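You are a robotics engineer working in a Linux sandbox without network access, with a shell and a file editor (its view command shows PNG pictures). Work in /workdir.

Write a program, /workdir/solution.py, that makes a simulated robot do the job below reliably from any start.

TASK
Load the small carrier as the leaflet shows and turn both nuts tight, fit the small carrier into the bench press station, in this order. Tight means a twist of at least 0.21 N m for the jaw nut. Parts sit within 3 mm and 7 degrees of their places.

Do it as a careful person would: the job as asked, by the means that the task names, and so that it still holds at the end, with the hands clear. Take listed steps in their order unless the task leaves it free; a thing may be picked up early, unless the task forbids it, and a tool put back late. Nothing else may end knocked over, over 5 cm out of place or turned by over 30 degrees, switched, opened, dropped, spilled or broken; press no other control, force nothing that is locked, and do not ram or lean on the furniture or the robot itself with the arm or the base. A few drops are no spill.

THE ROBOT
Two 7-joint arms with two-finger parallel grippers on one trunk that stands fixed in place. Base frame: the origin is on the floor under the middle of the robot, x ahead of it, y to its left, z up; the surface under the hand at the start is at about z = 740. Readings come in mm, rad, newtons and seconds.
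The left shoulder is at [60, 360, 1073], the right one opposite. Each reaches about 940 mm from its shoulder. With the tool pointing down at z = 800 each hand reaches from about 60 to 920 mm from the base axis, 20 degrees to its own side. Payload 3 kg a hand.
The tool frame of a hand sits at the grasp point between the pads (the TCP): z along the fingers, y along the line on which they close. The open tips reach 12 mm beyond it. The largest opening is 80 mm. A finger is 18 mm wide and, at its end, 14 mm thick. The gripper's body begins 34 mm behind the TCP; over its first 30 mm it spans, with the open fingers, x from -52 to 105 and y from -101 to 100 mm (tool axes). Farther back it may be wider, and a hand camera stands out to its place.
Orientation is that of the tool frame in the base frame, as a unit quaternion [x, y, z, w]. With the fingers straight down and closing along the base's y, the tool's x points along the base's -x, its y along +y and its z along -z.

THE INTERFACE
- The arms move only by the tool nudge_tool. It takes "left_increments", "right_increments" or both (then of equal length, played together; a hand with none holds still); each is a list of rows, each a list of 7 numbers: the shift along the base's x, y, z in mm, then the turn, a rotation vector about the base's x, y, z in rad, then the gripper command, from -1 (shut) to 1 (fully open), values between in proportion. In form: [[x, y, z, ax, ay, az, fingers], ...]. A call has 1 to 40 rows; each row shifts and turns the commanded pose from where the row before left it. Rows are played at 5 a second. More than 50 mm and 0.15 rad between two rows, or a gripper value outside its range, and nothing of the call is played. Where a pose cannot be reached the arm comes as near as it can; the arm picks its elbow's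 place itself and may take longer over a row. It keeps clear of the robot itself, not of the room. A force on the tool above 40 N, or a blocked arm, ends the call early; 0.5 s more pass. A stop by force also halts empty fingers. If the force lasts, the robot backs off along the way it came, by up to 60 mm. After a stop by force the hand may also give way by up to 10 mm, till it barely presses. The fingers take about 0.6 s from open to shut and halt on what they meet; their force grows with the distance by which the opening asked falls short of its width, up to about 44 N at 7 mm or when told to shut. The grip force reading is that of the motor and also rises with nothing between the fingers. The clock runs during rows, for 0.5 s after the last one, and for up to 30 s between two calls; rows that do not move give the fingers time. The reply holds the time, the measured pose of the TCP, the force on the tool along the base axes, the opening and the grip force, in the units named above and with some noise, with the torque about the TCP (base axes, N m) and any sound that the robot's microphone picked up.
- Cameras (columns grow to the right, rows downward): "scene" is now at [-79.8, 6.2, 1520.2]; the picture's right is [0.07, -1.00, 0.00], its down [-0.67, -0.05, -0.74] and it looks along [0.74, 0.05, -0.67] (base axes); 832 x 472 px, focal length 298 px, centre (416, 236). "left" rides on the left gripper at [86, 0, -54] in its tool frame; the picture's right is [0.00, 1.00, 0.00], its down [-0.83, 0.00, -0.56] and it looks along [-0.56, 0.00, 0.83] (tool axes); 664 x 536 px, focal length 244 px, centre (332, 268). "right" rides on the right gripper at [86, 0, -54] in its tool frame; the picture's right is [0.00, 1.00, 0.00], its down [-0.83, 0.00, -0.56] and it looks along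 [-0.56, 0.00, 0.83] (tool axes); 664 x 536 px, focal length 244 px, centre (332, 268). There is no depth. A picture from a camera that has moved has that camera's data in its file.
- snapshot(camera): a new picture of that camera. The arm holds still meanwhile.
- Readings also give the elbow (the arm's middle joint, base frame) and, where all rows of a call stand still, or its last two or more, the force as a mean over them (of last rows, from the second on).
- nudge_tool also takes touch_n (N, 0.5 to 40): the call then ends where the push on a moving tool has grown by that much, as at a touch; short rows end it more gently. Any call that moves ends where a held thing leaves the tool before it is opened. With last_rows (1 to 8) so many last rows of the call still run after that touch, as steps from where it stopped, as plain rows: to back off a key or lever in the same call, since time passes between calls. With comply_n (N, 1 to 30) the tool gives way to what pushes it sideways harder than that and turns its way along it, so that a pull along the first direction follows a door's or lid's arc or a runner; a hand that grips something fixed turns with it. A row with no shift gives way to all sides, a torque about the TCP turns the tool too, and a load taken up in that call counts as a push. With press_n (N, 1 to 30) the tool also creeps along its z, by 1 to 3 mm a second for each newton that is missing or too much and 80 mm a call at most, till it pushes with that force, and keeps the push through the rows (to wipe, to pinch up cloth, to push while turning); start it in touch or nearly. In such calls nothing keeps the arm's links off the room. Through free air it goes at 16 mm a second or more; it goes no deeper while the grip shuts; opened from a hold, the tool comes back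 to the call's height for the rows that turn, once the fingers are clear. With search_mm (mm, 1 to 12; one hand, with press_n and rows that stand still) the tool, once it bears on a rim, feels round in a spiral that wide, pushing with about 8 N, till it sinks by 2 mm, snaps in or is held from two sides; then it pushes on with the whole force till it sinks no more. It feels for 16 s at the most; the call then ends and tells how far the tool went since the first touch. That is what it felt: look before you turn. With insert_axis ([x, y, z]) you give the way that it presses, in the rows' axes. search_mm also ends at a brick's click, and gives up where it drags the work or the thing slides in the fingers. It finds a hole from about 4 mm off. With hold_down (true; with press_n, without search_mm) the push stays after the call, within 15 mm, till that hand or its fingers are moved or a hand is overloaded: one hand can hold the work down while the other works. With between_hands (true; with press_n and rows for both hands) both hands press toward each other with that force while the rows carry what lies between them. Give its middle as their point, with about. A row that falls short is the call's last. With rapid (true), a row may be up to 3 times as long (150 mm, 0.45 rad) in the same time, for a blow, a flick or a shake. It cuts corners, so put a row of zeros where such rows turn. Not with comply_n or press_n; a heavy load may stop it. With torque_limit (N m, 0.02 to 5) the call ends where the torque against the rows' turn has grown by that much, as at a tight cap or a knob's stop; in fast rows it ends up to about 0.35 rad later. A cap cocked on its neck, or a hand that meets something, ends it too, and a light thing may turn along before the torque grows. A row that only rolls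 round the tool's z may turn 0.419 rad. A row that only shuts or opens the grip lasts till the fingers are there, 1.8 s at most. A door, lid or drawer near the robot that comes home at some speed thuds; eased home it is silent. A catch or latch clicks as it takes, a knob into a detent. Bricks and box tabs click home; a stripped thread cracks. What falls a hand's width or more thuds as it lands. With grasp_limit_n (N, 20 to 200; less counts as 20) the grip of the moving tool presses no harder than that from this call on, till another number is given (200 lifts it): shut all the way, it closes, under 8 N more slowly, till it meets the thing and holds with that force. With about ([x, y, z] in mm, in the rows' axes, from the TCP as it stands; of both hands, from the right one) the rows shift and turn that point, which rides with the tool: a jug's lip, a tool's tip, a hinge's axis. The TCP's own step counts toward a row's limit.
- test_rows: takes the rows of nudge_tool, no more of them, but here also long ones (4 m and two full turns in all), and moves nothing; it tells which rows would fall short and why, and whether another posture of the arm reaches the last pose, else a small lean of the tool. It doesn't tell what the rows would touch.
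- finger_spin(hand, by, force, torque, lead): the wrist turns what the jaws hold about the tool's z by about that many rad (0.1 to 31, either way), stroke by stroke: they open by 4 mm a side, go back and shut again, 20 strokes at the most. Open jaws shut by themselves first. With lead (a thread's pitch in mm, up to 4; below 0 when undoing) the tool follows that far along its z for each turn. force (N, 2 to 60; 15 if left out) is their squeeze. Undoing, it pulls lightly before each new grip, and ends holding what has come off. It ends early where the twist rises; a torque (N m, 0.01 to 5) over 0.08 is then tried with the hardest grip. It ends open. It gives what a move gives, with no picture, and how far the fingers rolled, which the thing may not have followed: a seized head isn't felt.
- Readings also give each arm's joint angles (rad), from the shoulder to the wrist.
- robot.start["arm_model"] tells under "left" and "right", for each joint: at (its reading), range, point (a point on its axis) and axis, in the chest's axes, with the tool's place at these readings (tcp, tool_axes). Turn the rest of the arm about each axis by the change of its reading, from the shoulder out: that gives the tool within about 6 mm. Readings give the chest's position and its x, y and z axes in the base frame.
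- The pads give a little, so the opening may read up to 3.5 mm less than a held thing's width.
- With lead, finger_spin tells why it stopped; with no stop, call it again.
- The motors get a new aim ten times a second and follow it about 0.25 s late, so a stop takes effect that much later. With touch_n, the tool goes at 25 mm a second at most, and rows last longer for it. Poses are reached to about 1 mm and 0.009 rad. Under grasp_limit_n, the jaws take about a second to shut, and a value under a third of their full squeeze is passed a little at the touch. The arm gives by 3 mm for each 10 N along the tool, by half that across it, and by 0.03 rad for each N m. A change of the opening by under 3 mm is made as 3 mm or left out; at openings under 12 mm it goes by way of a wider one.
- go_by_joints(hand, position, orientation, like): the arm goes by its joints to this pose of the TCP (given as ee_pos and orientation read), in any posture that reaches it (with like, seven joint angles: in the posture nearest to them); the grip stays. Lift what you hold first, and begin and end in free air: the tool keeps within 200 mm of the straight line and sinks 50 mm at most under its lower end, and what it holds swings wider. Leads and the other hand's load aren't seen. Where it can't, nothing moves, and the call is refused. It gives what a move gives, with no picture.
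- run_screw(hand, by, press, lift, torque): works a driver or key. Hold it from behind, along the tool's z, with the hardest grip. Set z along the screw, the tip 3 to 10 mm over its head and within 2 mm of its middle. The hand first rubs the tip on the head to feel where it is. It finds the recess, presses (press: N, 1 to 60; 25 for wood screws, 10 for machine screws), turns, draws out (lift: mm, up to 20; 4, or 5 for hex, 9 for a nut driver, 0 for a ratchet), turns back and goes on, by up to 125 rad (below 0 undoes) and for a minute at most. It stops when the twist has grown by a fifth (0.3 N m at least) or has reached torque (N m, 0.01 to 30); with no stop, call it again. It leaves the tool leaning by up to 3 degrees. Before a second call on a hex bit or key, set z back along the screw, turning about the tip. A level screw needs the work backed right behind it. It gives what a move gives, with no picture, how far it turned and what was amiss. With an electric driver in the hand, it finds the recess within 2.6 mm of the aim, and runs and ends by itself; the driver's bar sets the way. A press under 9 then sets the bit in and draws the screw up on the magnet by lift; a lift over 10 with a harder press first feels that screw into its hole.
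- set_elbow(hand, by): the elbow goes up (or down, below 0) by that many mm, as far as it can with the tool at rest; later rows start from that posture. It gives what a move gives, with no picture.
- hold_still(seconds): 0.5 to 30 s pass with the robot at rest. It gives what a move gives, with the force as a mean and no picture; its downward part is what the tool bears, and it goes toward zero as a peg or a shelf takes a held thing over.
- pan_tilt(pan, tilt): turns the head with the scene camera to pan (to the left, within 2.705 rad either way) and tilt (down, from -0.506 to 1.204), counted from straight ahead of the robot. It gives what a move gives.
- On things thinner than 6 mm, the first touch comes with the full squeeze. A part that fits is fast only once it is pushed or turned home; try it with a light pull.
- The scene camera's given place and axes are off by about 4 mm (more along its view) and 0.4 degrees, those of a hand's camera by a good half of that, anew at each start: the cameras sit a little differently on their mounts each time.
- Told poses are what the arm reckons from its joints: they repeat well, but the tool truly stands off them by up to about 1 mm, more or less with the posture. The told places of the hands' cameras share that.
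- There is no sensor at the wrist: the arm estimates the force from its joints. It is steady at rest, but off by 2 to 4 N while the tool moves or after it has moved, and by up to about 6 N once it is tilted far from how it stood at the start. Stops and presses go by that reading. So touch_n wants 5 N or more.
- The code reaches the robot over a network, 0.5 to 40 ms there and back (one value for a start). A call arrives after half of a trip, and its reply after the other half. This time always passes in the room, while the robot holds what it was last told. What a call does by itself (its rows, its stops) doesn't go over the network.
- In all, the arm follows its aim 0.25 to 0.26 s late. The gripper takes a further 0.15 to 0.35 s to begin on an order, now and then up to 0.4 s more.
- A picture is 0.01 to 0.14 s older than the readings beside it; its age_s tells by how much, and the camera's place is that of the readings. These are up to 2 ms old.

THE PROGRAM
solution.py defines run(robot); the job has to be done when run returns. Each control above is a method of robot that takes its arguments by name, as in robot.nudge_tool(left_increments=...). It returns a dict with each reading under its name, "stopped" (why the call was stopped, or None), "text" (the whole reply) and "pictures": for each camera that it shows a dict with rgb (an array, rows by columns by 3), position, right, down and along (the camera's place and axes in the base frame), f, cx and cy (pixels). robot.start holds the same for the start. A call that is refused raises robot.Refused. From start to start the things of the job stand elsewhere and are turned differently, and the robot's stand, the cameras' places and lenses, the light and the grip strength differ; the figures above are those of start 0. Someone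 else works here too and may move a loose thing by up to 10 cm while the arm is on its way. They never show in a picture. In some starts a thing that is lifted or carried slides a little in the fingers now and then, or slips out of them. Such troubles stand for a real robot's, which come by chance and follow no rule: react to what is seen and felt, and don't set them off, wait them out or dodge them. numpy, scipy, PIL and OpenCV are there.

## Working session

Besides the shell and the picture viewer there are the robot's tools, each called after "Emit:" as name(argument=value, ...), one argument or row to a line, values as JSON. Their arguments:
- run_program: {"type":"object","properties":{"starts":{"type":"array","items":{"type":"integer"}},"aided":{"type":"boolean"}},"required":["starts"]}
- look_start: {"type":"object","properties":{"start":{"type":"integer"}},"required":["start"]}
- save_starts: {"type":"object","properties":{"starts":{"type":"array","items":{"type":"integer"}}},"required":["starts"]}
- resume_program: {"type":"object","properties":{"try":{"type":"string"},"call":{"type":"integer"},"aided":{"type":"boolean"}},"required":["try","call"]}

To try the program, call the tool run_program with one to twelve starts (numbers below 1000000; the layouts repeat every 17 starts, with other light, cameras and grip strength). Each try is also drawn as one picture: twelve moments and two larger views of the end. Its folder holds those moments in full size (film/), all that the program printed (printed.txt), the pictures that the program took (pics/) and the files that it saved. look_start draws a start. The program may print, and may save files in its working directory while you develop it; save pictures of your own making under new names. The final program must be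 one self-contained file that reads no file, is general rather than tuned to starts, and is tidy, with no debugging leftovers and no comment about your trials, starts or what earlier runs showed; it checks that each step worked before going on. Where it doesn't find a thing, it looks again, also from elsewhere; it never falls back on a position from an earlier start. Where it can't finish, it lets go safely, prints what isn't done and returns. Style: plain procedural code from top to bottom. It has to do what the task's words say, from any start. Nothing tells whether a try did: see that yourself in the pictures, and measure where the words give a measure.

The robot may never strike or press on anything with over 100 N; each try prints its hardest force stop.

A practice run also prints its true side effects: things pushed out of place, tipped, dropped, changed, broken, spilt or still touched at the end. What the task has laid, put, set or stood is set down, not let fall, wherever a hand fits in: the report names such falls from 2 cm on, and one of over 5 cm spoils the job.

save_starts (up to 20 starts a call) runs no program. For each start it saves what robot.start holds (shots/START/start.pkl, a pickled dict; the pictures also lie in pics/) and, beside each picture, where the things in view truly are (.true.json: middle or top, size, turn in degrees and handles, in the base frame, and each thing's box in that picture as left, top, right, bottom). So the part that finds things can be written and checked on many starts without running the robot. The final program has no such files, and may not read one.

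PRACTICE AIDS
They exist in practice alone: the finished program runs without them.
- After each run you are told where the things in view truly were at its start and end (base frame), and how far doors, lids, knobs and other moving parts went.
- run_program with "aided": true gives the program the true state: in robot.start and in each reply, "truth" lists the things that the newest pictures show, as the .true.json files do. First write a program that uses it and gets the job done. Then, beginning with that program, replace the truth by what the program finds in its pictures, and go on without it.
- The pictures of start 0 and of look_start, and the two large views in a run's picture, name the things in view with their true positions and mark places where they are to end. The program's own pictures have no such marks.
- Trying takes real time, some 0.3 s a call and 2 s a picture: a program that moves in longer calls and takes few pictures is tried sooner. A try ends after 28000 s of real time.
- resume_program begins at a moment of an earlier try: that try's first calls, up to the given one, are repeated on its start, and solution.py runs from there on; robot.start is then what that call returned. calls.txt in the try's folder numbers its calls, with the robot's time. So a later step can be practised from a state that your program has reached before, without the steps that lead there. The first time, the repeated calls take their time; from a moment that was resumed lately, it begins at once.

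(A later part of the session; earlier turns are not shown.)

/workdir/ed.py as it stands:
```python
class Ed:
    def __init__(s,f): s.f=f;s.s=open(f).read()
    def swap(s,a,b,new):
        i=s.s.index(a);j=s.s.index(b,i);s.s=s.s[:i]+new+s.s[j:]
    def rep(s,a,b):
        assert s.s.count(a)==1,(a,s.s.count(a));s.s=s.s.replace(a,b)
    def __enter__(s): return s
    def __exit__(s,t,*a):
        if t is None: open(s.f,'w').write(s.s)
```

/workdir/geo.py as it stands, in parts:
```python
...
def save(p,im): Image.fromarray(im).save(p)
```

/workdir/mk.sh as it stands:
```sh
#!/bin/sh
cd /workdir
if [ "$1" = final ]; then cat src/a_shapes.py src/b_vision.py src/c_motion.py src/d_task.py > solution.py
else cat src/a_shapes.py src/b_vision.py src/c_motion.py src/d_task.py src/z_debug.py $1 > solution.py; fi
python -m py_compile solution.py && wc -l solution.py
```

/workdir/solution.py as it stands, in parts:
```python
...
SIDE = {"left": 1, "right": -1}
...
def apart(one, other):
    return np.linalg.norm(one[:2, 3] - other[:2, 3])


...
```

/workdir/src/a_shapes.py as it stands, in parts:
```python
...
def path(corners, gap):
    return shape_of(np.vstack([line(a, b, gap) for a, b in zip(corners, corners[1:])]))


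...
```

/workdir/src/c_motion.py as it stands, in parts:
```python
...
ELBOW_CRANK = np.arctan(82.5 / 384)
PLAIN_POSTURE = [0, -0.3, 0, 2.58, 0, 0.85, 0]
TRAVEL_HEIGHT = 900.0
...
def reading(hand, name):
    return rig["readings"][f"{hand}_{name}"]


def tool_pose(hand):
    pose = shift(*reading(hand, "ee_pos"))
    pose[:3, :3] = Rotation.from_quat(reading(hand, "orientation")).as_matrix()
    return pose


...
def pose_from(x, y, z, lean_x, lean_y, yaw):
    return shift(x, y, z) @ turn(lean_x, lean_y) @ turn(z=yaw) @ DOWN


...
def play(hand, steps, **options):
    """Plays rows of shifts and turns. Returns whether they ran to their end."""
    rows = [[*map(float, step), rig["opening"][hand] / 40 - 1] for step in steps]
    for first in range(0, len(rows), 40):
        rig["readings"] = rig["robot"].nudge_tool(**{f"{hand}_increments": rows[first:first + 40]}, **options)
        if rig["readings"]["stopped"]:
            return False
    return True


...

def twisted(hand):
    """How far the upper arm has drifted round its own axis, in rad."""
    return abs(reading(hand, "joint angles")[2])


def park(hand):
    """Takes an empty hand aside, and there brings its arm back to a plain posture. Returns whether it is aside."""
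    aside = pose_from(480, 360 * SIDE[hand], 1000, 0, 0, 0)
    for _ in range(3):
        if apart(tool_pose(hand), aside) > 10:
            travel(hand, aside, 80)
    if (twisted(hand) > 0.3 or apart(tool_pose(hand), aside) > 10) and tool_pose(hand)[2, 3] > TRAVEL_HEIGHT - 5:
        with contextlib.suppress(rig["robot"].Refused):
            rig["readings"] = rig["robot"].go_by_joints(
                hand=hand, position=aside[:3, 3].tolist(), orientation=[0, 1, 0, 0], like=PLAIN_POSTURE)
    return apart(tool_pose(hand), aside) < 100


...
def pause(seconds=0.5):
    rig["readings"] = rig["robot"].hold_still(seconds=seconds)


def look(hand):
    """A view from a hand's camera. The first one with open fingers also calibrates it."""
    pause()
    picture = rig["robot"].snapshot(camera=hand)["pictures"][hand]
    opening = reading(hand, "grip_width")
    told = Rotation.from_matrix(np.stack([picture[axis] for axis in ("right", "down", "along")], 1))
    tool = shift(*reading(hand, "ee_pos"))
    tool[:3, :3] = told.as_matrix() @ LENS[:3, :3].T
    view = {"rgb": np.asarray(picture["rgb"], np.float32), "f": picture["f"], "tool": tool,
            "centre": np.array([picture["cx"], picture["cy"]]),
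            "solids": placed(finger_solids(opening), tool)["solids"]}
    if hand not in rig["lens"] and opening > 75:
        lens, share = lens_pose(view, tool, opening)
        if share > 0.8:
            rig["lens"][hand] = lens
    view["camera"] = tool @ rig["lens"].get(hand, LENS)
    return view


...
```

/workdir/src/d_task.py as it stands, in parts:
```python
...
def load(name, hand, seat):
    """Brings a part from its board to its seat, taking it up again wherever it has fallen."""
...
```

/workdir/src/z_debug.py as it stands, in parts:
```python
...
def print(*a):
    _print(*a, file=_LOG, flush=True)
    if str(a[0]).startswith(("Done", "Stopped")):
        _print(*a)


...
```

```bash
cd /workdir && python3 - <<'E'
from ed import Ed
with Ed('src/c_motion.py') as e:
    e.rep("PLAIN_POSTURE = [0, -0.3, 0, 2.58, 0, 0.85, 0]","PARKED_POSTURE = [-0.15, -0.2, -0.22, 2.49, -0.06, 0.85, -0.32]")
    e.rep('''def twisted(hand):
    """How far the upper arm has drifted round its own axis, in rad."""
    return abs(reading(hand, "joint angles")[2])
''','''def twisted(hand, normal=0.0):
    """How far the upper arm has drifted round its own axis from a normal angle, in rad."""
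    return abs(reading(hand, "joint angles")[2] - normal)
''')
    e.rep('''    """Takes an empty hand aside, and there brings its arm back to a plain posture. Returns whether it is aside."""
    aside = pose_from(480, 360 * SIDE[hand], 1000, 0, 0, 0)
''','''    """Takes an empty hand out of the other one's range and straightens its arm there. Returns whether it is aside."""
    aside = pose_from(480, 520 * SIDE[hand], 1000, 0, 0, 0)
''')
    e.rep('''    if (twisted(hand) > 0.3 or apart(tool_pose(hand), aside) > 10) and tool_pose(hand)[2, 3] > TRAVEL_HEIGHT - 5:
''','''    amiss = twisted(hand, PARKED_POSTURE[2]) > 0.3 or apart(tool_pose(hand), aside) > 10
    if amiss and tool_pose(hand)[2, 3] > TRAVEL_HEIGHT - 5:
''')
    e.rep("like=PLAIN_POSTURE","like=PARKED_POSTURE")
E
grep -n "PLAIN_POSTURE" src/*.py; ./mk.sh final; awk 'length>120{print FILENAME": "FNR": "length}' solution.py; diff solution.py old/solution_v6.py
```

```text
1586 solution.py
424c424
< PARKED_POSTURE = [-0.15, -0.2, -0.22, 2.49, -0.06, 0.85, -0.32]
---
> PLAIN_POSTURE = [0, -0.3, 0, 2.58, 0, 0.85, 0]
557,559c557,559
< def twisted(hand, normal=0.0):
<     """How far the upper arm has drifted round its own axis from a normal angle, in rad."""
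<     return abs(reading(hand, "joint angles")[2] - normal)
---
> def twisted(hand):
>     """How far the upper arm has drifted round its own axis, in rad."""
>     return abs(reading(hand, "joint angles")[2])
563,564c563,564
<     """Takes an empty hand out of the other one's range and straightens its arm there. Returns whether it is aside."""
<     aside = pose_from(480, 520 * SIDE[hand], 1000, 0, 0, 0)
---
>     """Takes an empty hand aside, and there brings its arm back to a plain posture. Returns whether it is aside."""
>     aside = pose_from(480, 360 * SIDE[hand], 1000, 0, 0, 0)
568,569c568
<     amiss = twisted(hand, PARKED_POSTURE[2]) > 0.3 or apart(tool_pose(hand), aside) > 10
<     if amiss and tool_pose(hand)[2, 3] > TRAVEL_HEIGHT - 5:
---
>     if (twisted(hand) > 0.3 or apart(tool_pose(hand), aside) > 10) and tool_pose(hand)[2, 3] > TRAVEL_HEIGHT - 5:
572c571
<                 hand=hand, position=aside[:3, 3].tolist(), orientation=[0, 1, 0, 0], like=PARKED_POSTURE)
---
>                 hand=hand, position=aside[:3, 3].tolist(), orientation=[0, 1, 0, 0], like=PLAIN_POSTURE)
```

Emit:
run_program(
  starts=[112,113,114,115,116,117,118,119,120,121,122,123],
)

```text
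start 112: the program ran to its end; ended at 224 s after 157 calls; force stops 0; side effects: sc carrier on the floor; sc dowel0 on the floor; sc side0 on the floor; sc dowel1 on the floor; sc side1 on the floor; sc pad on the floor; picture: runs/066_start112/film.png
truly, at the start (base frame, mm): small carrier middle [741.0, 86.0, 789.0], turned -81.0 degrees; carrier dowel middle [620.0, 402.0, 757.0], turned -74.0 degrees; side plate middle [685.0, 395.0, 767.0], turned -74.0 degrees; carrier dowel middle [632.0, 359.0, 757.0], turned -74.0 degrees; side plate middle [712.0, 298.0, 767.0], turned -74.0 degrees; nylon pad middle [816.0, 316.0, 758.0], turned -74.0 degrees; finned head middle [782.0, 435.0, 781.0], turned -74.0 degrees; clamp jaw middle [832.0, -147.0, 763.0], turned -87.0 degrees; short guide middle [702.0, -88.0, 764.0], turned -87.0 degrees; guide drift middle [707.0, -176.0, 761.0], turned -87.0 degrees; short guide middle [704.0, -132.0, 764.0], turned -87.0 degrees; guide drift middle [709.0, -220.0, 761.0], turned -87.0 degrees; jaw nut middle [763.0, -111.0, 765.0], turned -87.0 degrees; jaw nut middle [767.0, -191.0, 765.0], turned -87.0 degrees; bench press station top [910.0, 90.0, 770.0], turned -90.0 degrees; jaw board middle [770.0, -151.0, 752.0], turned -87.0 degrees
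truly, at the end (base frame, mm): small carrier middle [538.0, 233.0, 75.0], turned 178.0 degrees; carrier dowel middle [467.0, 223.0, 6.0], turned 37.0 degrees; side plate middle [407.0, -243.0, 2.0], turned -66.0 degrees; side plate middle [481.0, 256.0, 2.0], turned 22.0 degrees; nylon pad middle [426.0, 98.0, 4.0], turned -106.0 degrees; finned head middle [569.0, 88.0, 767.0], turned -93.0 degrees; clamp jaw middle [832.0, -147.0, 763.0], turned -87.0 degrees; short guide middle [702.0, -88.0, 764.0], turned -87.0 degrees; guide drift middle [707.0, -176.0, 761.0], turned -87.0 degrees; short guide middle [704.0, -132.0, 764.0], turned -87.0 degrees; guide drift middle [709.0, -220.0, 761.0], turned -87.0 degrees; jaw nut middle [763.0, -111.0, 765.0], turned -87.0 degrees; jaw nut middle [767.0, -191.0, 765.0], turned -87.0 degrees; bench press station top [910.0, 90.0, 770.0], turned -90.0 degrees; head board middle [741.0, 359.0, 747.0], turned -74.0 degrees
Stopped: the carrier was not found. Not done: loading the stack, tightening the nuts, loading the guides and drifts, fitting into the press.

start 113: the program ran to its end; ended at 945 s after 590 calls; force stops 0; side effects: none; picture: runs/066_start113/film.png
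truly, at the start (base frame, mm): small carrier middle [716.0, 66.0, 789.0], turned -93.0 degrees; carrier dowel middle [676.0, 452.0, 757.0], turned -104.0 degrees; side plate middle [728.0, 412.0, 767.0], turned -104.0 degrees; carrier dowel middle [665.0, 408.0, 757.0], turned -104.0 degrees; side plate middle [703.0, 316.0, 767.0], turned -104.0 degrees; nylon pad middle [802.0, 278.0, 758.0], turned -104.0 degrees; finned head middle [833.0, 398.0, 781.0], turned -104.0 degrees; clamp jaw middle [859.0, -196.0, 763.0], turned -110.0 degrees; short guide middle [763.0, -90.0, 764.0], turned -110.0 degrees; guide drift middle [733.0, -172.0, 761.0], turned -110.0 degrees; short guide middle [748.0, -131.0, 764.0], turned -110.0 degrees; guide drift middle [718.0, -214.0, 761.0], turned -110.0 degrees; jaw nut middle [810.0, -135.0, 765.0], turned -110.0 degrees; jaw nut middle [783.0, -210.0, 765.0], turned -110.0 degrees; bench press station top [910.0, 90.0, 770.0], turned -90.0 degrees; jaw board middle [801.0, -174.0, 752.0], turned -110.0 degrees
truly, at the end (base frame, mm): small carrier middle [911.0, 91.0, 819.0], turned -90.0 degrees; side plate middle [917.0, 91.0, 796.0], turned -90.0 degrees; nylon pad middle [962.0, 91.0, 786.0], turned -90.0 degrees; finned head middle [961.0, 91.0, 817.0], turned -90.0 degrees; clamp jaw middle [961.0, 91.0, 849.0], turned -89.0 degrees; short guide middle [961.0, 108.0, 850.0], turned -90.0 degrees; guide drift middle [961.0, 108.0, 873.0], turned -90.0 degrees; short guide middle [961.0, 72.0, 850.0], turned -91.0 degrees; guide drift middle [961.0, 72.0, 873.0], turned -90.0 degrees; jaw nut middle [961.0, 25.0, 861.0], turned -170.0 degrees; jaw nut middle [960.0, 157.0, 861.0], turned -163.0 degrees; bench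 press station top [910.0, 90.0, 770.0], turned -90.0 degrees; head board middle [759.0, 353.0, 747.0], turned -104.0 degrees
Done: the carrier is loaded, its nuts are tight and it stands in the press.

start 114: the program ran to its end; ended at 902 s after 582 calls; force stops 0; side effects: none; picture: runs/066_start114/film.png
truly, at the start (base frame, mm): small carrier middle [671.0, 99.0, 789.0], turned -103.0 degrees; carrier dowel middle [620.0, 417.0, 757.0], turned -81.0 degrees; side plate middle [684.0, 402.0, 767.0], turned -81.0 degrees; carrier dowel middle [627.0, 373.0, 757.0], turned -81.0 degrees; side plate middle [698.0, 303.0, 767.0], turned -81.0 degrees; nylon pad middle [804.0, 307.0, 758.0], turned -81.0 degrees; finned head middle [786.0, 429.0, 781.0], turned -81.0 degrees; clamp jaw middle [746.0, -119.0, 763.0], turned -83.0 degrees; short guide middle [612.0, -69.0, 764.0], turned -83.0 degrees; guide drift middle [623.0, -156.0, 761.0], turned -83.0 degrees; short guide middle [617.0, -112.0, 764.0], turned -83.0 degrees; guide drift middle [628.0, -200.0, 761.0], turned -83.0 degrees; jaw nut middle [675.0, -87.0, 765.0], turned -83.0 degrees; jaw nut middle [684.0, -167.0, 765.0], turned -83.0 degrees; bench press station top [910.0, 90.0, 770.0], turned -90.0 degrees; jaw board middle [685.0, -126.0, 752.0], turned -83.0 degrees
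truly, at the end (base frame, mm): small carrier middle [910.0, 91.0, 819.0], turned -90.0 degrees; side plate middle [916.0, 90.0, 796.0], turned -89.0 degrees; nylon pad middle [960.0, 91.0, 786.0], turned -89.0 degrees; finned head middle [960.0, 91.0, 817.0], turned -90.0 degrees; clamp jaw middle [959.0, 91.0, 849.0], turned -90.0 degrees; short guide middle [960.0, 109.0, 850.0], turned -90.0 degrees; guide drift middle [960.0, 109.0, 873.0], turned -90.0 degrees; short guide middle [960.0, 73.0, 850.0], turned -90.0 degrees; guide drift middle [960.0, 73.0, 873.0], turned -90.0 degrees; jaw nut middle [960.0, 25.0, 861.0], turned -148.0 degrees; jaw nut middle [959.0, 157.0, 861.0], turned -143.0 degrees; bench press station top [910.0, 90.0, 770.0], turned -90.0 degrees; head board middle [736.0, 359.0, 747.0], turned -81.0 degrees
Done: the carrier is loaded, its nuts are tight and it stands in the press.

start 115: the program ran to its end; ended at 959 s after 596 calls; force stops 0; side effects: none; picture: runs/066_start115/film.png
truly, at the start (base frame, mm): small carrier middle [652.0, 48.0, 789.0], turned -86.0 degrees; carrier dowel middle [588.0, 388.0, 757.0], turned -60.0 degrees; side plate middle [653.0, 396.0, 767.0], turned -60.0 degrees; carrier dowel middle [611.0, 349.0, 757.0], turned -60.0 degrees; side plate middle [703.0, 309.0, 767.0], turned -60.0 degrees; nylon pad middle [800.0, 351.0, 758.0], turned -60.0 degrees; finned head middle [738.0, 459.0, 781.0], turned -60.0 degrees; clamp jaw middle [853.0, -176.0, 763.0], turned -87.0 degrees; short guide middle [723.0, -116.0, 764.0], turned -87.0 degrees; guide drift middle [727.0, -204.0, 761.0], turned -87.0 degrees; short guide middle [725.0, -160.0, 764.0], turned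 -87.0 degrees; guide drift middle [729.0, -247.0, 761.0], turned -87.0 degrees; jaw nut middle [784.0, -139.0, 765.0], turned -87.0 degrees; jaw nut middle [787.0, -219.0, 765.0], turned -87.0 degrees; bench press station top [910.0, 90.0, 770.0], turned -90.0 degrees; jaw board middle [791.0, -179.0, 752.0], turned -87.0 degrees
truly, at the end (base frame, mm): small carrier middle [910.0, 91.0, 819.0], turned -90.0 degrees; side plate middle [916.0, 91.0, 796.0], turned -90.0 degrees; nylon pad middle [960.0, 91.0, 786.0], turned -90.0 degrees; finned head middle [959.0, 91.0, 817.0], turned -90.0 degrees; clamp jaw middle [960.0, 92.0, 849.0], turned -90.0 degrees; short guide middle [959.0, 109.0, 850.0], turned -89.0 degrees; guide drift middle [959.0, 109.0, 873.0], turned -89.0 degrees; short guide middle [959.0, 73.0, 850.0], turned -90.0 degrees; guide drift middle [959.0, 73.0, 873.0], turned -90.0 degrees; jaw nut middle [960.0, 25.0, 861.0], turned -156.0 degrees; jaw nut middle [960.0, 157.0, 861.0], turned -149.0 degrees; bench press station top [910.0, 90.0, 770.0], turned -90.0 degrees; head board middle [717.0, 375.0, 747.0], turned -60.0 degrees
Done: the carrier is loaded, its nuts are tight and it stands in the press.

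start 116: the program ran to its end; ended at 1136 s after 669 calls; force stops 0; side effects: none; picture: runs/066_start116/film.png
truly, at the start (base frame, mm): small carrier middle [665.0, 57.0, 789.0], turned -98.0 degrees; carrier dowel middle [612.0, 431.0, 757.0], turned -83.0 degrees; side plate middle [674.0, 413.0, 767.0], turned -83.0 degrees; carrier dowel middle [617.0, 386.0, 757.0], turned -83.0 degrees; side plate middle [686.0, 313.0, 767.0], turned -83.0 degrees; nylon pad middle [791.0, 313.0, 758.0], turned -83.0 degrees; finned head middle [777.0, 437.0, 781.0], turned -83.0 degrees; clamp jaw middle [856.0, -164.0, 763.0], turned -75.0 degrees; short guide middle [716.0, -134.0, 764.0], turned -75.0 degrees; guide drift middle [739.0, -219.0, 761.0], turned -75.0 degrees; short guide middle [727.0, -176.0, 764.0], turned -75.0 degrees; guide drift middle [751.0, -261.0, 761.0], turned -75.0 degrees; jaw nut middle [781.0, -143.0, 765.0], turned -75.0 degrees; jaw nut middle [802.0, -220.0, 765.0], turned -75.0 degrees; bench press station top [910.0, 90.0, 770.0], turned -90.0 degrees; jaw board middle [796.0, -180.0, 752.0], turned -75.0 degrees
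truly, at the end (base frame, mm): small carrier middle [910.0, 92.0, 819.0], turned -90.0 degrees; side plate middle [916.0, 92.0, 796.0], turned -90.0 degrees; nylon pad middle [960.0, 93.0, 786.0], turned -90.0 degrees; finned head middle [960.0, 92.0, 817.0], turned -90.0 degrees; clamp jaw middle [960.0, 92.0, 849.0], turned -90.0 degrees; short guide middle [960.0, 110.0, 850.0], turned -90.0 degrees; guide drift middle [960.0, 110.0, 873.0], turned -90.0 degrees; short guide middle [960.0, 74.0, 850.0], turned -90.0 degrees; guide drift middle [960.0, 74.0, 873.0], turned -90.0 degrees; jaw nut middle [960.0, 26.0, 861.0], turned -173.0 degrees; jaw nut middle [960.0, 158.0, 861.0], turned -165.0 degrees; bench press station top [910.0, 90.0, 770.0], turned -90.0 degrees; head board middle [725.0, 368.0, 747.0], turned -83.0 degrees
Done: the carrier is loaded, its nuts are tight and it stands in the press.

start 117: the program ran to its end; ended at 970 s after 601 calls; force stops 0; side effects: none; picture: runs/066_start117/film.png
truly, at the start (base frame, mm): small carrier middle [707.0, 98.0, 789.0], turned -102.0 degrees; carrier dowel middle [664.0, 510.0, 757.0], turned -115.0 degrees; side plate middle [707.0, 462.0, 767.0], turned -115.0 degrees; carrier dowel middle [645.0, 470.0, 757.0], turned -115.0 degrees; side plate middle [665.0, 372.0, 767.0], turned -115.0 degrees; nylon pad middle [755.0, 316.0, 758.0], turned -115.0 degrees; finned head middle [808.0, 428.0, 781.0], turned -115.0 degrees; clamp jaw middle [868.0, -174.0, 763.0], turned -99.0 degrees; short guide middle [752.0, -90.0, 764.0], turned -99.0 degrees; guide drift middle [739.0, -177.0, 761.0], turned -99.0 degrees; short guide middle [746.0, -134.0, 764.0],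 turned -99.0 degrees; guide drift middle [733.0, -221.0, 761.0], turned -99.0 degrees; jaw nut middle [808.0, -125.0, 765.0], turned -99.0 degrees; jaw nut middle [796.0, -204.0, 765.0], turned -99.0 degrees; bench press station top [910.0, 90.0, 770.0], turned -90.0 degrees; head board middle [727.0, 398.0, 747.0], turned -115.0 degrees
truly, at the end (base frame, mm): small carrier middle [911.0, 88.0, 819.0], turned -90.0 degrees; side plate middle [917.0, 89.0, 796.0], turned -90.0 degrees; nylon pad middle [960.0, 88.0, 786.0], turned -90.0 degrees; finned head middle [961.0, 88.0, 817.0], turned -90.0 degrees; clamp jaw middle [960.0, 89.0, 849.0], turned -91.0 degrees; short guide middle [961.0, 106.0, 850.0], turned -88.0 degrees; guide drift middle [961.0, 105.0, 873.0], turned -90.0 degrees; short guide middle [961.0, 70.0, 850.0], turned -90.0 degrees; guide drift middle [960.0, 70.0, 873.0], turned -90.0 degrees; jaw nut middle [960.0, 22.0, 861.0], turned -158.0 degrees; jaw nut middle [961.0, 154.0, 861.0], turned -160.0 degrees; bench press station top [910.0, 90.0, 770.0], turned -90.0 degrees; head board middle [727.0, 398.0, 747.0], turned -115.0 degrees
Done: the carrier is loaded, its nuts are tight and it stands in the press.

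start 118: the program ran to its end; ended at 1002 s after 624 calls; force stops 0; side effects: none; picture: runs/066_start118/film.png
truly, at the start (base frame, mm): small carrier middle [724.0, 79.0, 789.0], turned -106.0 degrees; carrier dowel middle [668.0, 429.0, 757.0], turned -87.0 degrees; side plate middle [729.0, 407.0, 767.0], turned -87.0 degrees; carrier dowel middle [670.0, 384.0, 757.0], turned -87.0 degrees; side plate middle [733.0, 307.0, 767.0], turned -87.0 degrees; nylon pad middle [839.0, 300.0, 758.0], turned -87.0 degrees; finned head middle [833.0, 424.0, 781.0], turned -87.0 degrees; clamp jaw middle [851.0, -208.0, 763.0], turned -92.0 degrees; short guide middle [727.0, -136.0, 764.0], turned -92.0 degrees; guide drift middle [723.0, -224.0, 761.0], turned -92.0 degrees; short guide middle [725.0, -180.0, 764.0], turned -92.0 degrees; guide drift middle [721.0, -268.0, 761.0], turned -92.0 degrees; jaw nut middle [786.0, -165.0, 765.0], turned -92.0 degrees; jaw nut middle [782.0, -245.0, 765.0], turned -92.0 degrees; bench press station top [910.0, 90.0, 770.0], turned -90.0 degrees; head board middle [776.0, 359.0, 747.0], turned -87.0 degrees
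truly, at the end (base frame, mm): small carrier middle [910.0, 90.0, 819.0], turned -90.0 degrees; side plate middle [916.0, 90.0, 796.0], turned -90.0 degrees; nylon pad middle [960.0, 90.0, 786.0], turned -90.0 degrees; finned head middle [960.0, 90.0, 817.0], turned -90.0 degrees; clamp jaw middle [960.0, 90.0, 849.0], turned -90.0 degrees; short guide middle [959.0, 108.0, 850.0], turned -90.0 degrees; guide drift middle [959.0, 108.0, 873.0], turned -91.0 degrees; short guide middle [959.0, 72.0, 850.0], turned -90.0 degrees; guide drift middle [959.0, 72.0, 873.0], turned -90.0 degrees; jaw nut middle [960.0, 24.0, 861.0], turned -166.0 degrees; jaw nut middle [960.0, 156.0, 861.0], turned -148.0 degrees; bench press station top [910.0, 90.0, 770.0], turned -90.0 degrees; head board middle [776.0, 359.0, 747.0], turned -87.0 degrees
Done: the carrier is loaded, its nuts are tight and it stands in the press.

start 119: the program ran to its end; ended at 919 s after 576 calls; force stops 0; side effects: none; picture: runs/066_start119/film.png
truly, at the start (base frame, mm): small carrier middle [701.0, 57.0, 789.0], turned -58.0 degrees; carrier dowel middle [657.0, 482.0, 757.0], turned -95.0 degrees; side plate middle [715.0, 452.0, 767.0], turned -95.0 degrees; carrier dowel middle [654.0, 437.0, 757.0], turned -95.0 degrees; side plate middle [707.0, 352.0, 767.0], turned -95.0 degrees; nylon pad middle [811.0, 332.0, 758.0], turned -95.0 degrees; finned head middle [821.0, 455.0, 781.0], turned -95.0 degrees; clamp jaw middle [803.0, -202.0, 763.0], turned -89.0 degrees; short guide middle [675.0, -137.0, 764.0], turned -89.0 degrees; guide drift middle [676.0, -225.0, 761.0], turned -89.0 degrees; short guide middle [675.0, -181.0, 764.0], turned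 -89.0 degrees; guide drift middle [676.0, -269.0, 761.0], turned -89.0 degrees; jaw nut middle [735.0, -163.0, 765.0], turned -89.0 degrees; jaw nut middle [736.0, -243.0, 765.0], turned -89.0 degrees; bench press station top [910.0, 90.0, 770.0], turned -90.0 degrees; head board middle [756.0, 398.0, 747.0], turned -95.0 degrees
truly, at the end (base frame, mm): small carrier middle [909.0, 89.0, 819.0], turned -90.0 degrees; side plate middle [915.0, 88.0, 796.0], turned -90.0 degrees; nylon pad middle [959.0, 88.0, 786.0], turned -90.0 degrees; finned head middle [959.0, 88.0, 817.0], turned -91.0 degrees; clamp jaw middle [959.0, 88.0, 849.0], turned -90.0 degrees; short guide middle [959.0, 106.0, 850.0], turned -91.0 degrees; guide drift middle [959.0, 106.0, 873.0], turned -90.0 degrees; short guide middle [959.0, 70.0, 850.0], turned -90.0 degrees; guide drift middle [959.0, 70.0, 873.0], turned -90.0 degrees; jaw nut middle [959.0, 22.0, 861.0], turned -156.0 degrees; jaw nut middle [959.0, 154.0, 861.0], turned -150.0 degrees; bench press station top [910.0, 90.0, 770.0], turned -90.0 degrees; head board middle [756.0, 398.0, 747.0], turned -95.0 degrees
Done: the carrier is loaded, its nuts are tight and it stands in the press.

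start 120: the program ran to its end; ended at 922 s after 578 calls; force stops 0; side effects: none; picture: runs/066_start120/film.png
truly, at the start (base frame, mm): small carrier middle [653.0, 122.0, 789.0], turned -89.0 degrees; carrier dowel middle [652.0, 483.0, 757.0], turned -105.0 degrees; side plate middle [704.0, 444.0, 767.0], turned -105.0 degrees; carrier dowel middle [641.0, 440.0, 757.0], turned -105.0 degrees; side plate middle [678.0, 347.0, 767.0], turned -105.0 degrees; nylon pad middle [777.0, 309.0, 758.0], turned -105.0 degrees; finned head middle [808.0, 429.0, 781.0], turned -105.0 degrees; clamp jaw middle [769.0, -145.0, 763.0], turned -107.0 degrees; short guide middle [667.0, -45.0, 764.0], turned -107.0 degrees; guide drift middle [641.0, -129.0, 761.0], turned -107.0 degrees; short guide middle [654.0, -87.0, 764.0], turned -107.0 degrees; guide drift middle [628.0, -171.0, 761.0], turned -107.0 degrees; jaw nut middle [717.0, -87.0, 765.0], turned -107.0 degrees; jaw nut middle [693.0, -164.0, 765.0], turned -107.0 degrees; bench press station top [910.0, 90.0, 770.0], turned -90.0 degrees; jaw board middle [710.0, -127.0, 752.0], turned -107.0 degrees
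truly, at the end (base frame, mm): small carrier middle [909.0, 90.0, 819.0], turned -90.0 degrees; side plate middle [915.0, 90.0, 796.0], turned -90.0 degrees; nylon pad middle [959.0, 90.0, 786.0], turned -90.0 degrees; finned head middle [959.0, 90.0, 817.0], turned -89.0 degrees; clamp jaw middle [958.0, 90.0, 849.0], turned -90.0 degrees; short guide middle [959.0, 108.0, 850.0], turned -88.0 degrees; guide drift middle [959.0, 107.0, 873.0], turned -89.0 degrees; short guide middle [960.0, 72.0, 850.0], turned -89.0 degrees; guide drift middle [960.0, 71.0, 873.0], turned -89.0 degrees; jaw nut middle [959.0, 24.0, 861.0], turned -160.0 degrees; jaw nut middle [958.0, 156.0, 861.0], turned -156.0 degrees; bench press station top [910.0, 90.0, 770.0], turned -90.0 degrees; head board middle [734.0, 384.0, 747.0], turned -105.0 degrees
Done: the carrier is loaded, its nuts are tight and it stands in the press.

start 121: the program ran to its end; ended at 933 s after 579 calls; force stops 0; side effects: none; picture: runs/066_start121/film.png
truly, at the start (base frame, mm): small carrier middle [682.0, 93.0, 789.0], turned -90.0 degrees; carrier dowel middle [610.0, 397.0, 757.0], turned -85.0 degrees; side plate middle [672.0, 377.0, 767.0], turned -85.0 degrees; carrier dowel middle [613.0, 352.0, 757.0], turned -85.0 degrees; side plate middle [680.0, 277.0, 767.0], turned -85.0 degrees; nylon pad middle [785.0, 274.0, 758.0], turned -85.0 degrees; finned head middle [775.0, 397.0, 781.0], turned -85.0 degrees; clamp jaw middle [708.0, -104.0, 763.0], turned -88.0 degrees; short guide middle [579.0, -43.0, 764.0], turned -88.0 degrees; guide drift middle [582.0, -131.0, 761.0], turned -88.0 degrees; short guide middle [581.0, -87.0, 764.0], turned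 -88.0 degrees; guide drift middle [584.0, -175.0, 761.0], turned -88.0 degrees; jaw nut middle [640.0, -67.0, 765.0], turned -88.0 degrees; jaw nut middle [643.0, -147.0, 765.0], turned -88.0 degrees; bench press station top [910.0, 90.0, 770.0], turned -90.0 degrees; jaw board middle [647.0, -107.0, 752.0], turned -88.0 degrees
truly, at the end (base frame, mm): small carrier middle [910.0, 91.0, 819.0], turned -90.0 degrees; side plate middle [916.0, 91.0, 796.0], turned -90.0 degrees; nylon pad middle [960.0, 92.0, 786.0], turned -90.0 degrees; finned head middle [960.0, 91.0, 817.0], turned -90.0 degrees; clamp jaw middle [960.0, 91.0, 849.0], turned -90.0 degrees; short guide middle [960.0, 109.0, 850.0], turned -88.0 degrees; guide drift middle [960.0, 109.0, 873.0], turned -90.0 degrees; short guide middle [960.0, 73.0, 850.0], turned -90.0 degrees; guide drift middle [960.0, 73.0, 873.0], turned -90.0 degrees; jaw nut middle [960.0, 25.0, 861.0], turned 142.0 degrees; jaw nut middle [959.0, 157.0, 861.0], turned 64.0 degrees; bench press station top [910.0, 90.0, 770.0], turned -90.0 degrees; head board middle [720.0, 331.0, 747.0], turned -85.0 degrees
Done: the carrier is loaded, its nuts are tight and it stands in the press.

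start 122: the program ran to its end; ended at 921 s after 584 calls; force stops 0; side effects: none; picture: runs/066_start122/film.png
truly, at the start (base frame, mm): small carrier middle [668.0, 92.0, 789.0], turned -86.0 degrees; carrier dowel middle [648.0, 437.0, 757.0], turned -98.0 degrees; side plate middle [705.0, 405.0, 767.0], turned -98.0 degrees; carrier dowel middle [642.0, 393.0, 757.0], turned -98.0 degrees; side plate middle [691.0, 305.0, 767.0], turned -98.0 degrees; nylon pad middle [794.0, 280.0, 758.0], turned -98.0 degrees; finned head middle [810.0, 402.0, 781.0], turned -98.0 degrees; clamp jaw middle [743.0, -135.0, 763.0], turned -98.0 degrees; short guide middle [626.0, -52.0, 764.0], turned -98.0 degrees; guide drift middle [614.0, -139.0, 761.0], turned -98.0 degrees; short guide middle [620.0, -95.0, 764.0], turned -98.0 degrees; guide drift middle [608.0, -182.0, 761.0], turned -98.0 degrees; jaw nut middle [682.0, -86.0, 765.0], turned -98.0 degrees; jaw nut middle [671.0, -165.0, 765.0], turned -98.0 degrees; bench press station top [910.0, 90.0, 770.0], turned -90.0 degrees; jaw board middle [681.0, -126.0, 752.0], turned -98.0 degrees
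truly, at the end (base frame, mm): small carrier middle [911.0, 90.0, 819.0], turned -90.0 degrees; side plate middle [917.0, 90.0, 796.0], turned -90.0 degrees; nylon pad middle [960.0, 90.0, 786.0], turned -90.0 degrees; finned head middle [961.0, 89.0, 817.0], turned -90.0 degrees; clamp jaw middle [960.0, 90.0, 849.0], turned -90.0 degrees; short guide middle [961.0, 107.0, 850.0], turned -87.0 degrees; guide drift middle [961.0, 107.0, 873.0], turned -90.0 degrees; short guide middle [960.0, 71.0, 850.0], turned -90.0 degrees; guide drift middle [960.0, 71.0, 873.0], turned -90.0 degrees; jaw nut middle [960.0, 24.0, 861.0], turned -148.0 degrees; jaw nut middle [960.0, 156.0, 861.0], turned -144.0 degrees; bench press station top [910.0, 90.0, 770.0], turned -90.0 degrees; head board middle [743.0, 349.0, 747.0], turned -98.0 degrees
Done: the carrier is loaded, its nuts are tight and it stands in the press.

start 123: the program ran to its end; ended at 947 s after 604 calls; force stops 0; side effects: none; picture: runs/066_start123/film.png
truly, at the start (base frame, mm): small carrier middle [673.0, 50.0, 789.0], turned -93.0 degrees; carrier dowel middle [595.0, 427.0, 757.0], turned -99.0 degrees; side plate middle [650.0, 393.0, 767.0], turned -99.0 degrees; carrier dowel middle [588.0, 383.0, 757.0], turned -99.0 degrees; side plate middle [635.0, 294.0, 767.0], turned -99.0 degrees; nylon pad middle [736.0, 266.0, 758.0], turned -99.0 degrees; finned head middle [756.0, 388.0, 781.0], turned -99.0 degrees; clamp jaw middle [736.0, -150.0, 763.0], turned -92.0 degrees; short guide middle [611.0, -80.0, 764.0], turned -92.0 degrees; guide drift middle [608.0, -168.0, 761.0], turned -92.0 degrees; short guide middle [610.0, -124.0, 764.0], turned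 -92.0 degrees; guide drift middle [607.0, -212.0, 761.0], turned -92.0 degrees; jaw nut middle [670.0, -108.0, 765.0], turned -92.0 degrees; jaw nut middle [667.0, -188.0, 765.0], turned -92.0 degrees; bench press station top [910.0, 90.0, 770.0], turned -90.0 degrees; head board middle [687.0, 336.0, 747.0], turned -99.0 degrees
truly, at the end (base frame, mm): small carrier middle [911.0, 90.0, 819.0], turned -90.0 degrees; side plate middle [917.0, 90.0, 796.0], turned -90.0 degrees; nylon pad middle [960.0, 90.0, 786.0], turned -90.0 degrees; finned head middle [960.0, 90.0, 817.0], turned -90.0 degrees; clamp jaw middle [960.0, 90.0, 849.0], turned -90.0 degrees; short guide middle [961.0, 108.0, 850.0], turned -90.0 degrees; guide drift middle [961.0, 108.0, 873.0], turned -90.0 degrees; short guide middle [960.0, 72.0, 850.0], turned -89.0 degrees; guide drift middle [960.0, 72.0, 873.0], turned -90.0 degrees; jaw nut middle [960.0, 24.0, 861.0], turned -145.0 degrees; jaw nut middle [960.0, 156.0, 861.0], turned -141.0 degrees; bench press station top [910.0, 90.0, 770.0], turned -90.0 degrees; head board middle [687.0, 336.0, 747.0], turned -99.0 degrees
Done: the carrier is loaded, its nuts are tight and it stands in the press.
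```

```bash
cd /workdir && cat > mont.py <<'E'
#!/usr/bin/env python3
"""mont.py RUN from to [cols] [W]: montage of pictures by call number"""
import glob,json,os,sys
from PIL import Image,ImageDraw
D=f'/workdir/runs/{sys.argv[1]}/';a,b=int(sys.argv[2]),int(sys.argv[3]);C=int(sys.argv[4]) if len(sys.argv)>4 else 4;W=int(sys.argv[5]) if len(sys.argv)>5 else 480
snaps=[l.split() for l in open(D+'calls.txt') if 'snapshot' in l]
fs=[f for f in sorted(glob.glob(D+'pics/*.png')) if not os.path.basename(f).startswith('000')]
P=[(f,c) for f,c in zip(fs,snaps) if a<=int(c[0])<=b]
H=int(W*446/664)
im=Image.new('RGB',(W*C,H*((len(P)+C-1)//C)))
for i,(f,c) in enumerate(P):
    j=json.load(open(f[:-4]+'.json')); print(os.path.basename(f),'c'+c[0],c[1],[round(x) for x in j['position']])
    t=Image.open(f).convert('RGB').crop((0,0,664,446)).resize((W,H)); ImageDraw.Draw(t).text((4,4),os.path.basename(f)+' c'+c[0],fill=(255,0,255)); im.paste(t,(W*(i%C),H*(i//C)))
im.save('/tmp/m.png')
E
chmod +x mont.py; ./mont.py 066_start112 105 157; sed -n '105,157p' runs/066_start112/calls.txt | tr '\n' ';' | sed 's/nudge_tool/n/g;s/hold_still/h/g;s/snapshot/S/g'
```

```text
127_left.png c107 140.1 [683, 177, 867]
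131_left.png c110 145.1 [663, 476, 872]
141_left.png c119 157.0 [597, 176, 865]
150_left.png c127 165.4 [596, 177, 868]
153_left.png c130 171.0 [760, 516, 891]
164_left.png c139 184.2 [640, 176, 904]
173_left.png c147 201.7 [458, 83, 1049]
177_left.png c150 207.3 [388, 165, 1048]
180_left.png c153 213.1 [388, 5, 1049]
184_left.png c156 218.2 [327, 85, 1048]
105 139.0 s n;106 140.1 s h;107 140.1 s S;108 144.1 s n;109 145.1 s h;110 145.1 s S;111 146.5 s n;112 147.3 s n;113 148.7 s n;114 150.1 s n;115 151.3 s n;116 155.3 s n;117 156.0 s n;118 157.0 s h;119 157.0 s S;120 158.3 s n;121 159.0 s n;122 159.7 s n;123 161.9 s n;124 163.0 s n;125 164.3 s n;126 165.3 s h;127 165.4 s S;128 169.9 s n;129 171.0 s h;130 171.0 s S;131 172.5 s n;132 173.2 s n;133 174.7 s n;134 176.1 s n;135 177.3 s n;136 182.4 s n;137 183.2 s n;138 184.2 s h;139 184.2 s S;140 187.8 s n;141 189.0 s n;142 194.3 s n;143 195.8 s n;144 197.2 s n;145 200.7 s n;146 201.7 s h;147 201.7 s S;148 206.3 s n;149 207.3 s h;150 207.3 s S;151 212.0 s n;152 213.1 s h;153 213.1 s S;154 217.1 s n;155 218.2 s h;156 218.2 s S;157 224.2 s n;
```

View /tmp/m.png

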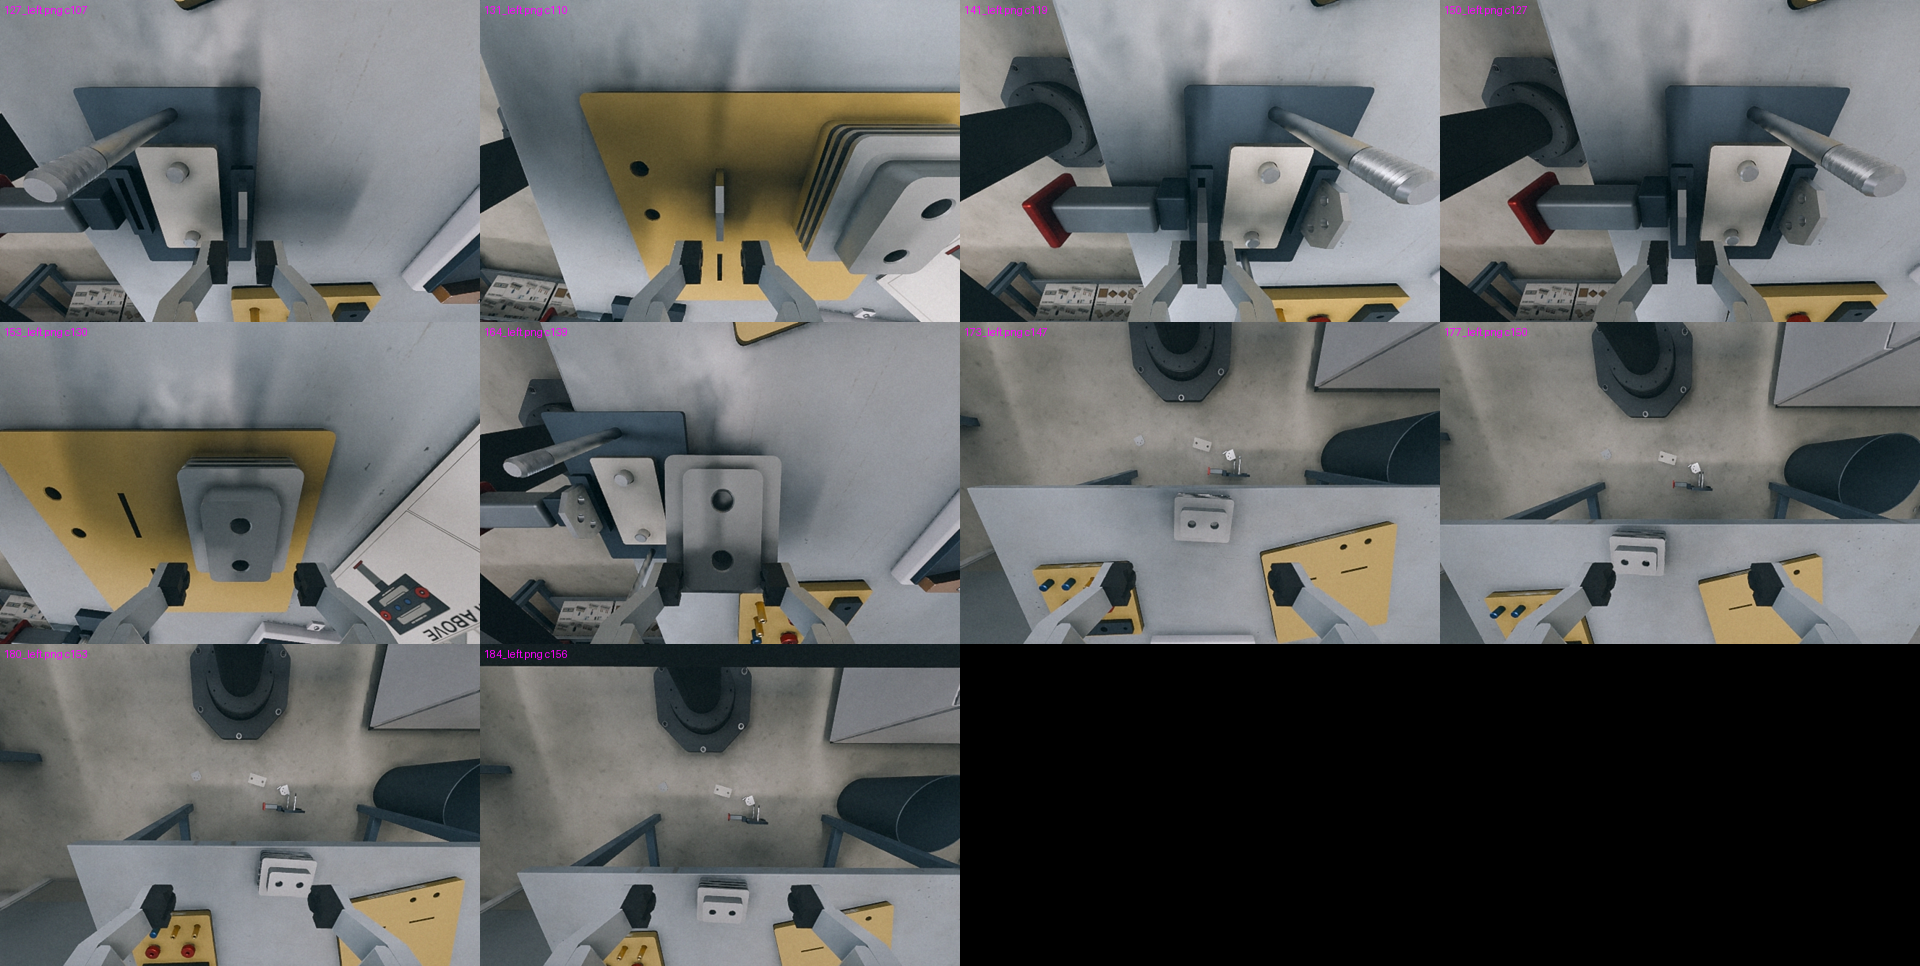

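```bash
cd /workdir && cat > probe.py <<'E'
def run(robot):
    print([l[:330] for l in robot.start["text"].split("\n") if l and not l.startswith(("chest", "head pan", "right", "truth")) and "joint" not in l and "elbow" not in l])
    for t in robot.snapshot(camera="left")["truth"]:
        if t["name"] in ("small carrier", "finned head"):
            print(t["name"], t["centre"], t["foot_top_z"], t["yaw"], t["tilt"])
E
cp probe.py solution.py; python3 - <<'E'
from PIL import Image
import glob
a=Image.open('/workdir/runs/066_start112/pics/164_left.png')
import json
c=[f for f in sorted(glob.glob('/workdir/runs/066_start114/pics/*left.png')) if abs(json.load(open(f[:-4]+'.json'))['position'][2]-904)<2]
print(c)
b=Image.open(c[0]); im=Image.new('RGB',(1328,536)); im.paste(a,(0,0)); im.paste(b,(664,0)); im.save('/tmp/m.png')
E
```

```text
['/workdir/runs/066_start114/pics/164_left.png']
```

Emit:
resume_program(
  try="066_start112",
  call=136,
  aided=true,
)

```text
start 112: the program ran to its end; ended at 182 s after 1 calls; force stops 0; side effects: sc head is still touched; picture: runs/067_start112/film.png
truly, at the start (base frame, mm): small carrier middle [741.0, 86.0, 789.0], turned -81.0 degrees; carrier dowel middle [620.0, 402.0, 757.0], turned -74.0 degrees; side plate middle [685.0, 395.0, 767.0], turned -74.0 degrees; carrier dowel middle [632.0, 359.0, 757.0], turned -74.0 degrees; side plate middle [712.0, 298.0, 767.0], turned -74.0 degrees; nylon pad middle [816.0, 316.0, 758.0], turned -74.0 degrees; finned head middle [782.0, 435.0, 781.0], turned -74.0 degrees; clamp jaw middle [832.0, -147.0, 763.0], turned -87.0 degrees; short guide middle [702.0, -88.0, 764.0], turned -87.0 degrees; guide drift middle [707.0, -176.0, 761.0],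 turned -87.0 degrees; short guide middle [704.0, -132.0, 764.0], turned -87.0 degrees; guide drift middle [709.0, -220.0, 761.0], turned -87.0 degrees; jaw nut middle [763.0, -111.0, 765.0], turned -87.0 degrees; jaw nut middle [767.0, -191.0, 765.0], turned -87.0 degrees; bench press station top [910.0, 90.0, 770.0], turned -90.0 degrees; jaw board middle [770.0, -151.0, 752.0], turned -87.0 degrees
truly, at the end (base frame, mm): small carrier middle [508.0, 84.0, 789.0], turned -89.0 degrees; carrier dowel middle [558.0, 53.0, 756.0], turned -90.0 degrees; side plate middle [514.0, 85.0, 766.0], turned -89.0 degrees; carrier dowel middle [557.0, 117.0, 756.0], turned -89.0 degrees; side plate middle [600.0, 86.0, 766.0], turned -89.0 degrees; nylon pad middle [558.0, 85.0, 756.0], turned -90.0 degrees; finned head middle [641.0, 96.0, 802.0], turned -91.0 degrees; clamp jaw middle [832.0, -147.0, 763.0], turned -87.0 degrees; short guide middle [702.0, -88.0, 764.0], turned -87.0 degrees; guide drift middle [707.0, -176.0, 761.0], turned -87.0 degrees; short guide middle [704.0, -132.0, 764.0], turned -87.0 degrees; guide drift middle [709.0, -220.0, 761.0], turned -87.0 degrees; jaw nut middle [763.0, -111.0, 765.0], turned -87.0 degrees; jaw nut middle [767.0, -191.0, 765.0], turned -87.0 degrees; bench press station top [910.0, 90.0, 770.0], turned -90.0 degrees; jaw board middle [770.0, -151.0, 752.0], turned -87.0 degrees
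['t: 182.4', 'left_ee_pos: [640.3, 89.8, 849.9]', 'left_orientation: [0.707, 0.707, 0.004, -0.002]', 'left_ft_force: [2.9, 0.4, -5.5]', 'left_ft_torque: [-0.08, -0.13, -0.02]', 'left_grip_width: 45.8', 'left_gripper_force: 21.7']
small carrier [508.0, 84.0, 789.0] [740.0, 838.0] -89.0 0
finned head [641.0, 96.0, 802.0] [755.0, 849.0] -91.0 29
```

Emit:
resume_program(
  try="066_start112",
  call=141,
  aided=true,
)

```text
start 112: the program ran to its end; ended at 189 s after 1 calls; force stops 0; side effects: sc carrier on the floor; sc dowel0 on the floor; sc side0 on the floor; sc dowel1 on the floor; sc side1 on the floor; sc pad on the floor; picture: runs/068_start112/film.png
truly, at the start (base frame, mm): small carrier middle [741.0, 86.0, 789.0], turned -81.0 degrees; carrier dowel middle [620.0, 402.0, 757.0], turned -74.0 degrees; side plate middle [685.0, 395.0, 767.0], turned -74.0 degrees; carrier dowel middle [632.0, 359.0, 757.0], turned -74.0 degrees; side plate middle [712.0, 298.0, 767.0], turned -74.0 degrees; nylon pad middle [816.0, 316.0, 758.0], turned -74.0 degrees; finned head middle [782.0, 435.0, 781.0], turned -74.0 degrees; clamp jaw middle [832.0, -147.0, 763.0], turned -87.0 degrees; short guide middle [702.0, -88.0, 764.0], turned -87.0 degrees; guide drift middle [707.0, -176.0, 761.0], turned -87.0 degrees; short guide middle [704.0, -132.0, 764.0], turned -87.0 degrees; guide drift middle [709.0, -220.0, 761.0], turned -87.0 degrees; jaw nut middle [763.0, -111.0, 765.0], turned -87.0 degrees; jaw nut middle [767.0, -191.0, 765.0], turned -87.0 degrees; bench press station top [910.0, 90.0, 770.0], turned -90.0 degrees; jaw board middle [770.0, -151.0, 752.0], turned -87.0 degrees
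truly, at the end (base frame, mm): small carrier middle [485.0, 106.0, 50.0], turned -114.0 degrees; side plate middle [441.0, 36.0, 73.0], turned -56.0 degrees; side plate middle [425.0, 146.0, 34.0], turned -11.0 degrees; nylon pad middle [425.0, 96.0, 4.0], turned -105.0 degrees; finned head middle [569.0, 89.0, 767.0], turned -93.0 degrees; clamp jaw middle [832.0, -147.0, 763.0], turned -87.0 degrees; short guide middle [702.0, -88.0, 764.0], turned -87.0 degrees; guide drift middle [707.0, -176.0, 761.0], turned -87.0 degrees; short guide middle [704.0, -132.0, 764.0], turned -87.0 degrees; guide drift middle [709.0, -220.0, 761.0], turned -87.0 degrees; jaw nut middle [763.0, -111.0, 765.0], turned -87.0 degrees; jaw nut middle [767.0, -191.0, 765.0], turned -87.0 degrees; bench press station top [910.0, 90.0, 770.0], turned -90.0 degrees; jaw board middle [770.0, -151.0, 752.0], turned -87.0 degrees; head board middle [741.0, 359.0, 747.0], turned -74.0 degrees
['t: 189.0', 'left_ee_pos: [557.4, 84.1, 849.6]', 'left_orientation: [0.704, 0.71, 0.003, 0.0]', 'left_ft_force: [0.9, -0.3, -1.2]', 'left_ft_torque: [0.11, -0.03, 0.06]', 'left_grip_width: 30.4', 'left_gripper_force: 0.1', 'heard: thud, thud, thud', 'stopped in row 4 (left hand): the held thing left the tool; the commanded pose is now the measured one']
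small carrier [482.0, 103.0, 48.0] [-43.0, 139.0] -112.0 160
finned head [569.0, 89.0, 767.0] [740.0, 794.0] -93.0 0
```

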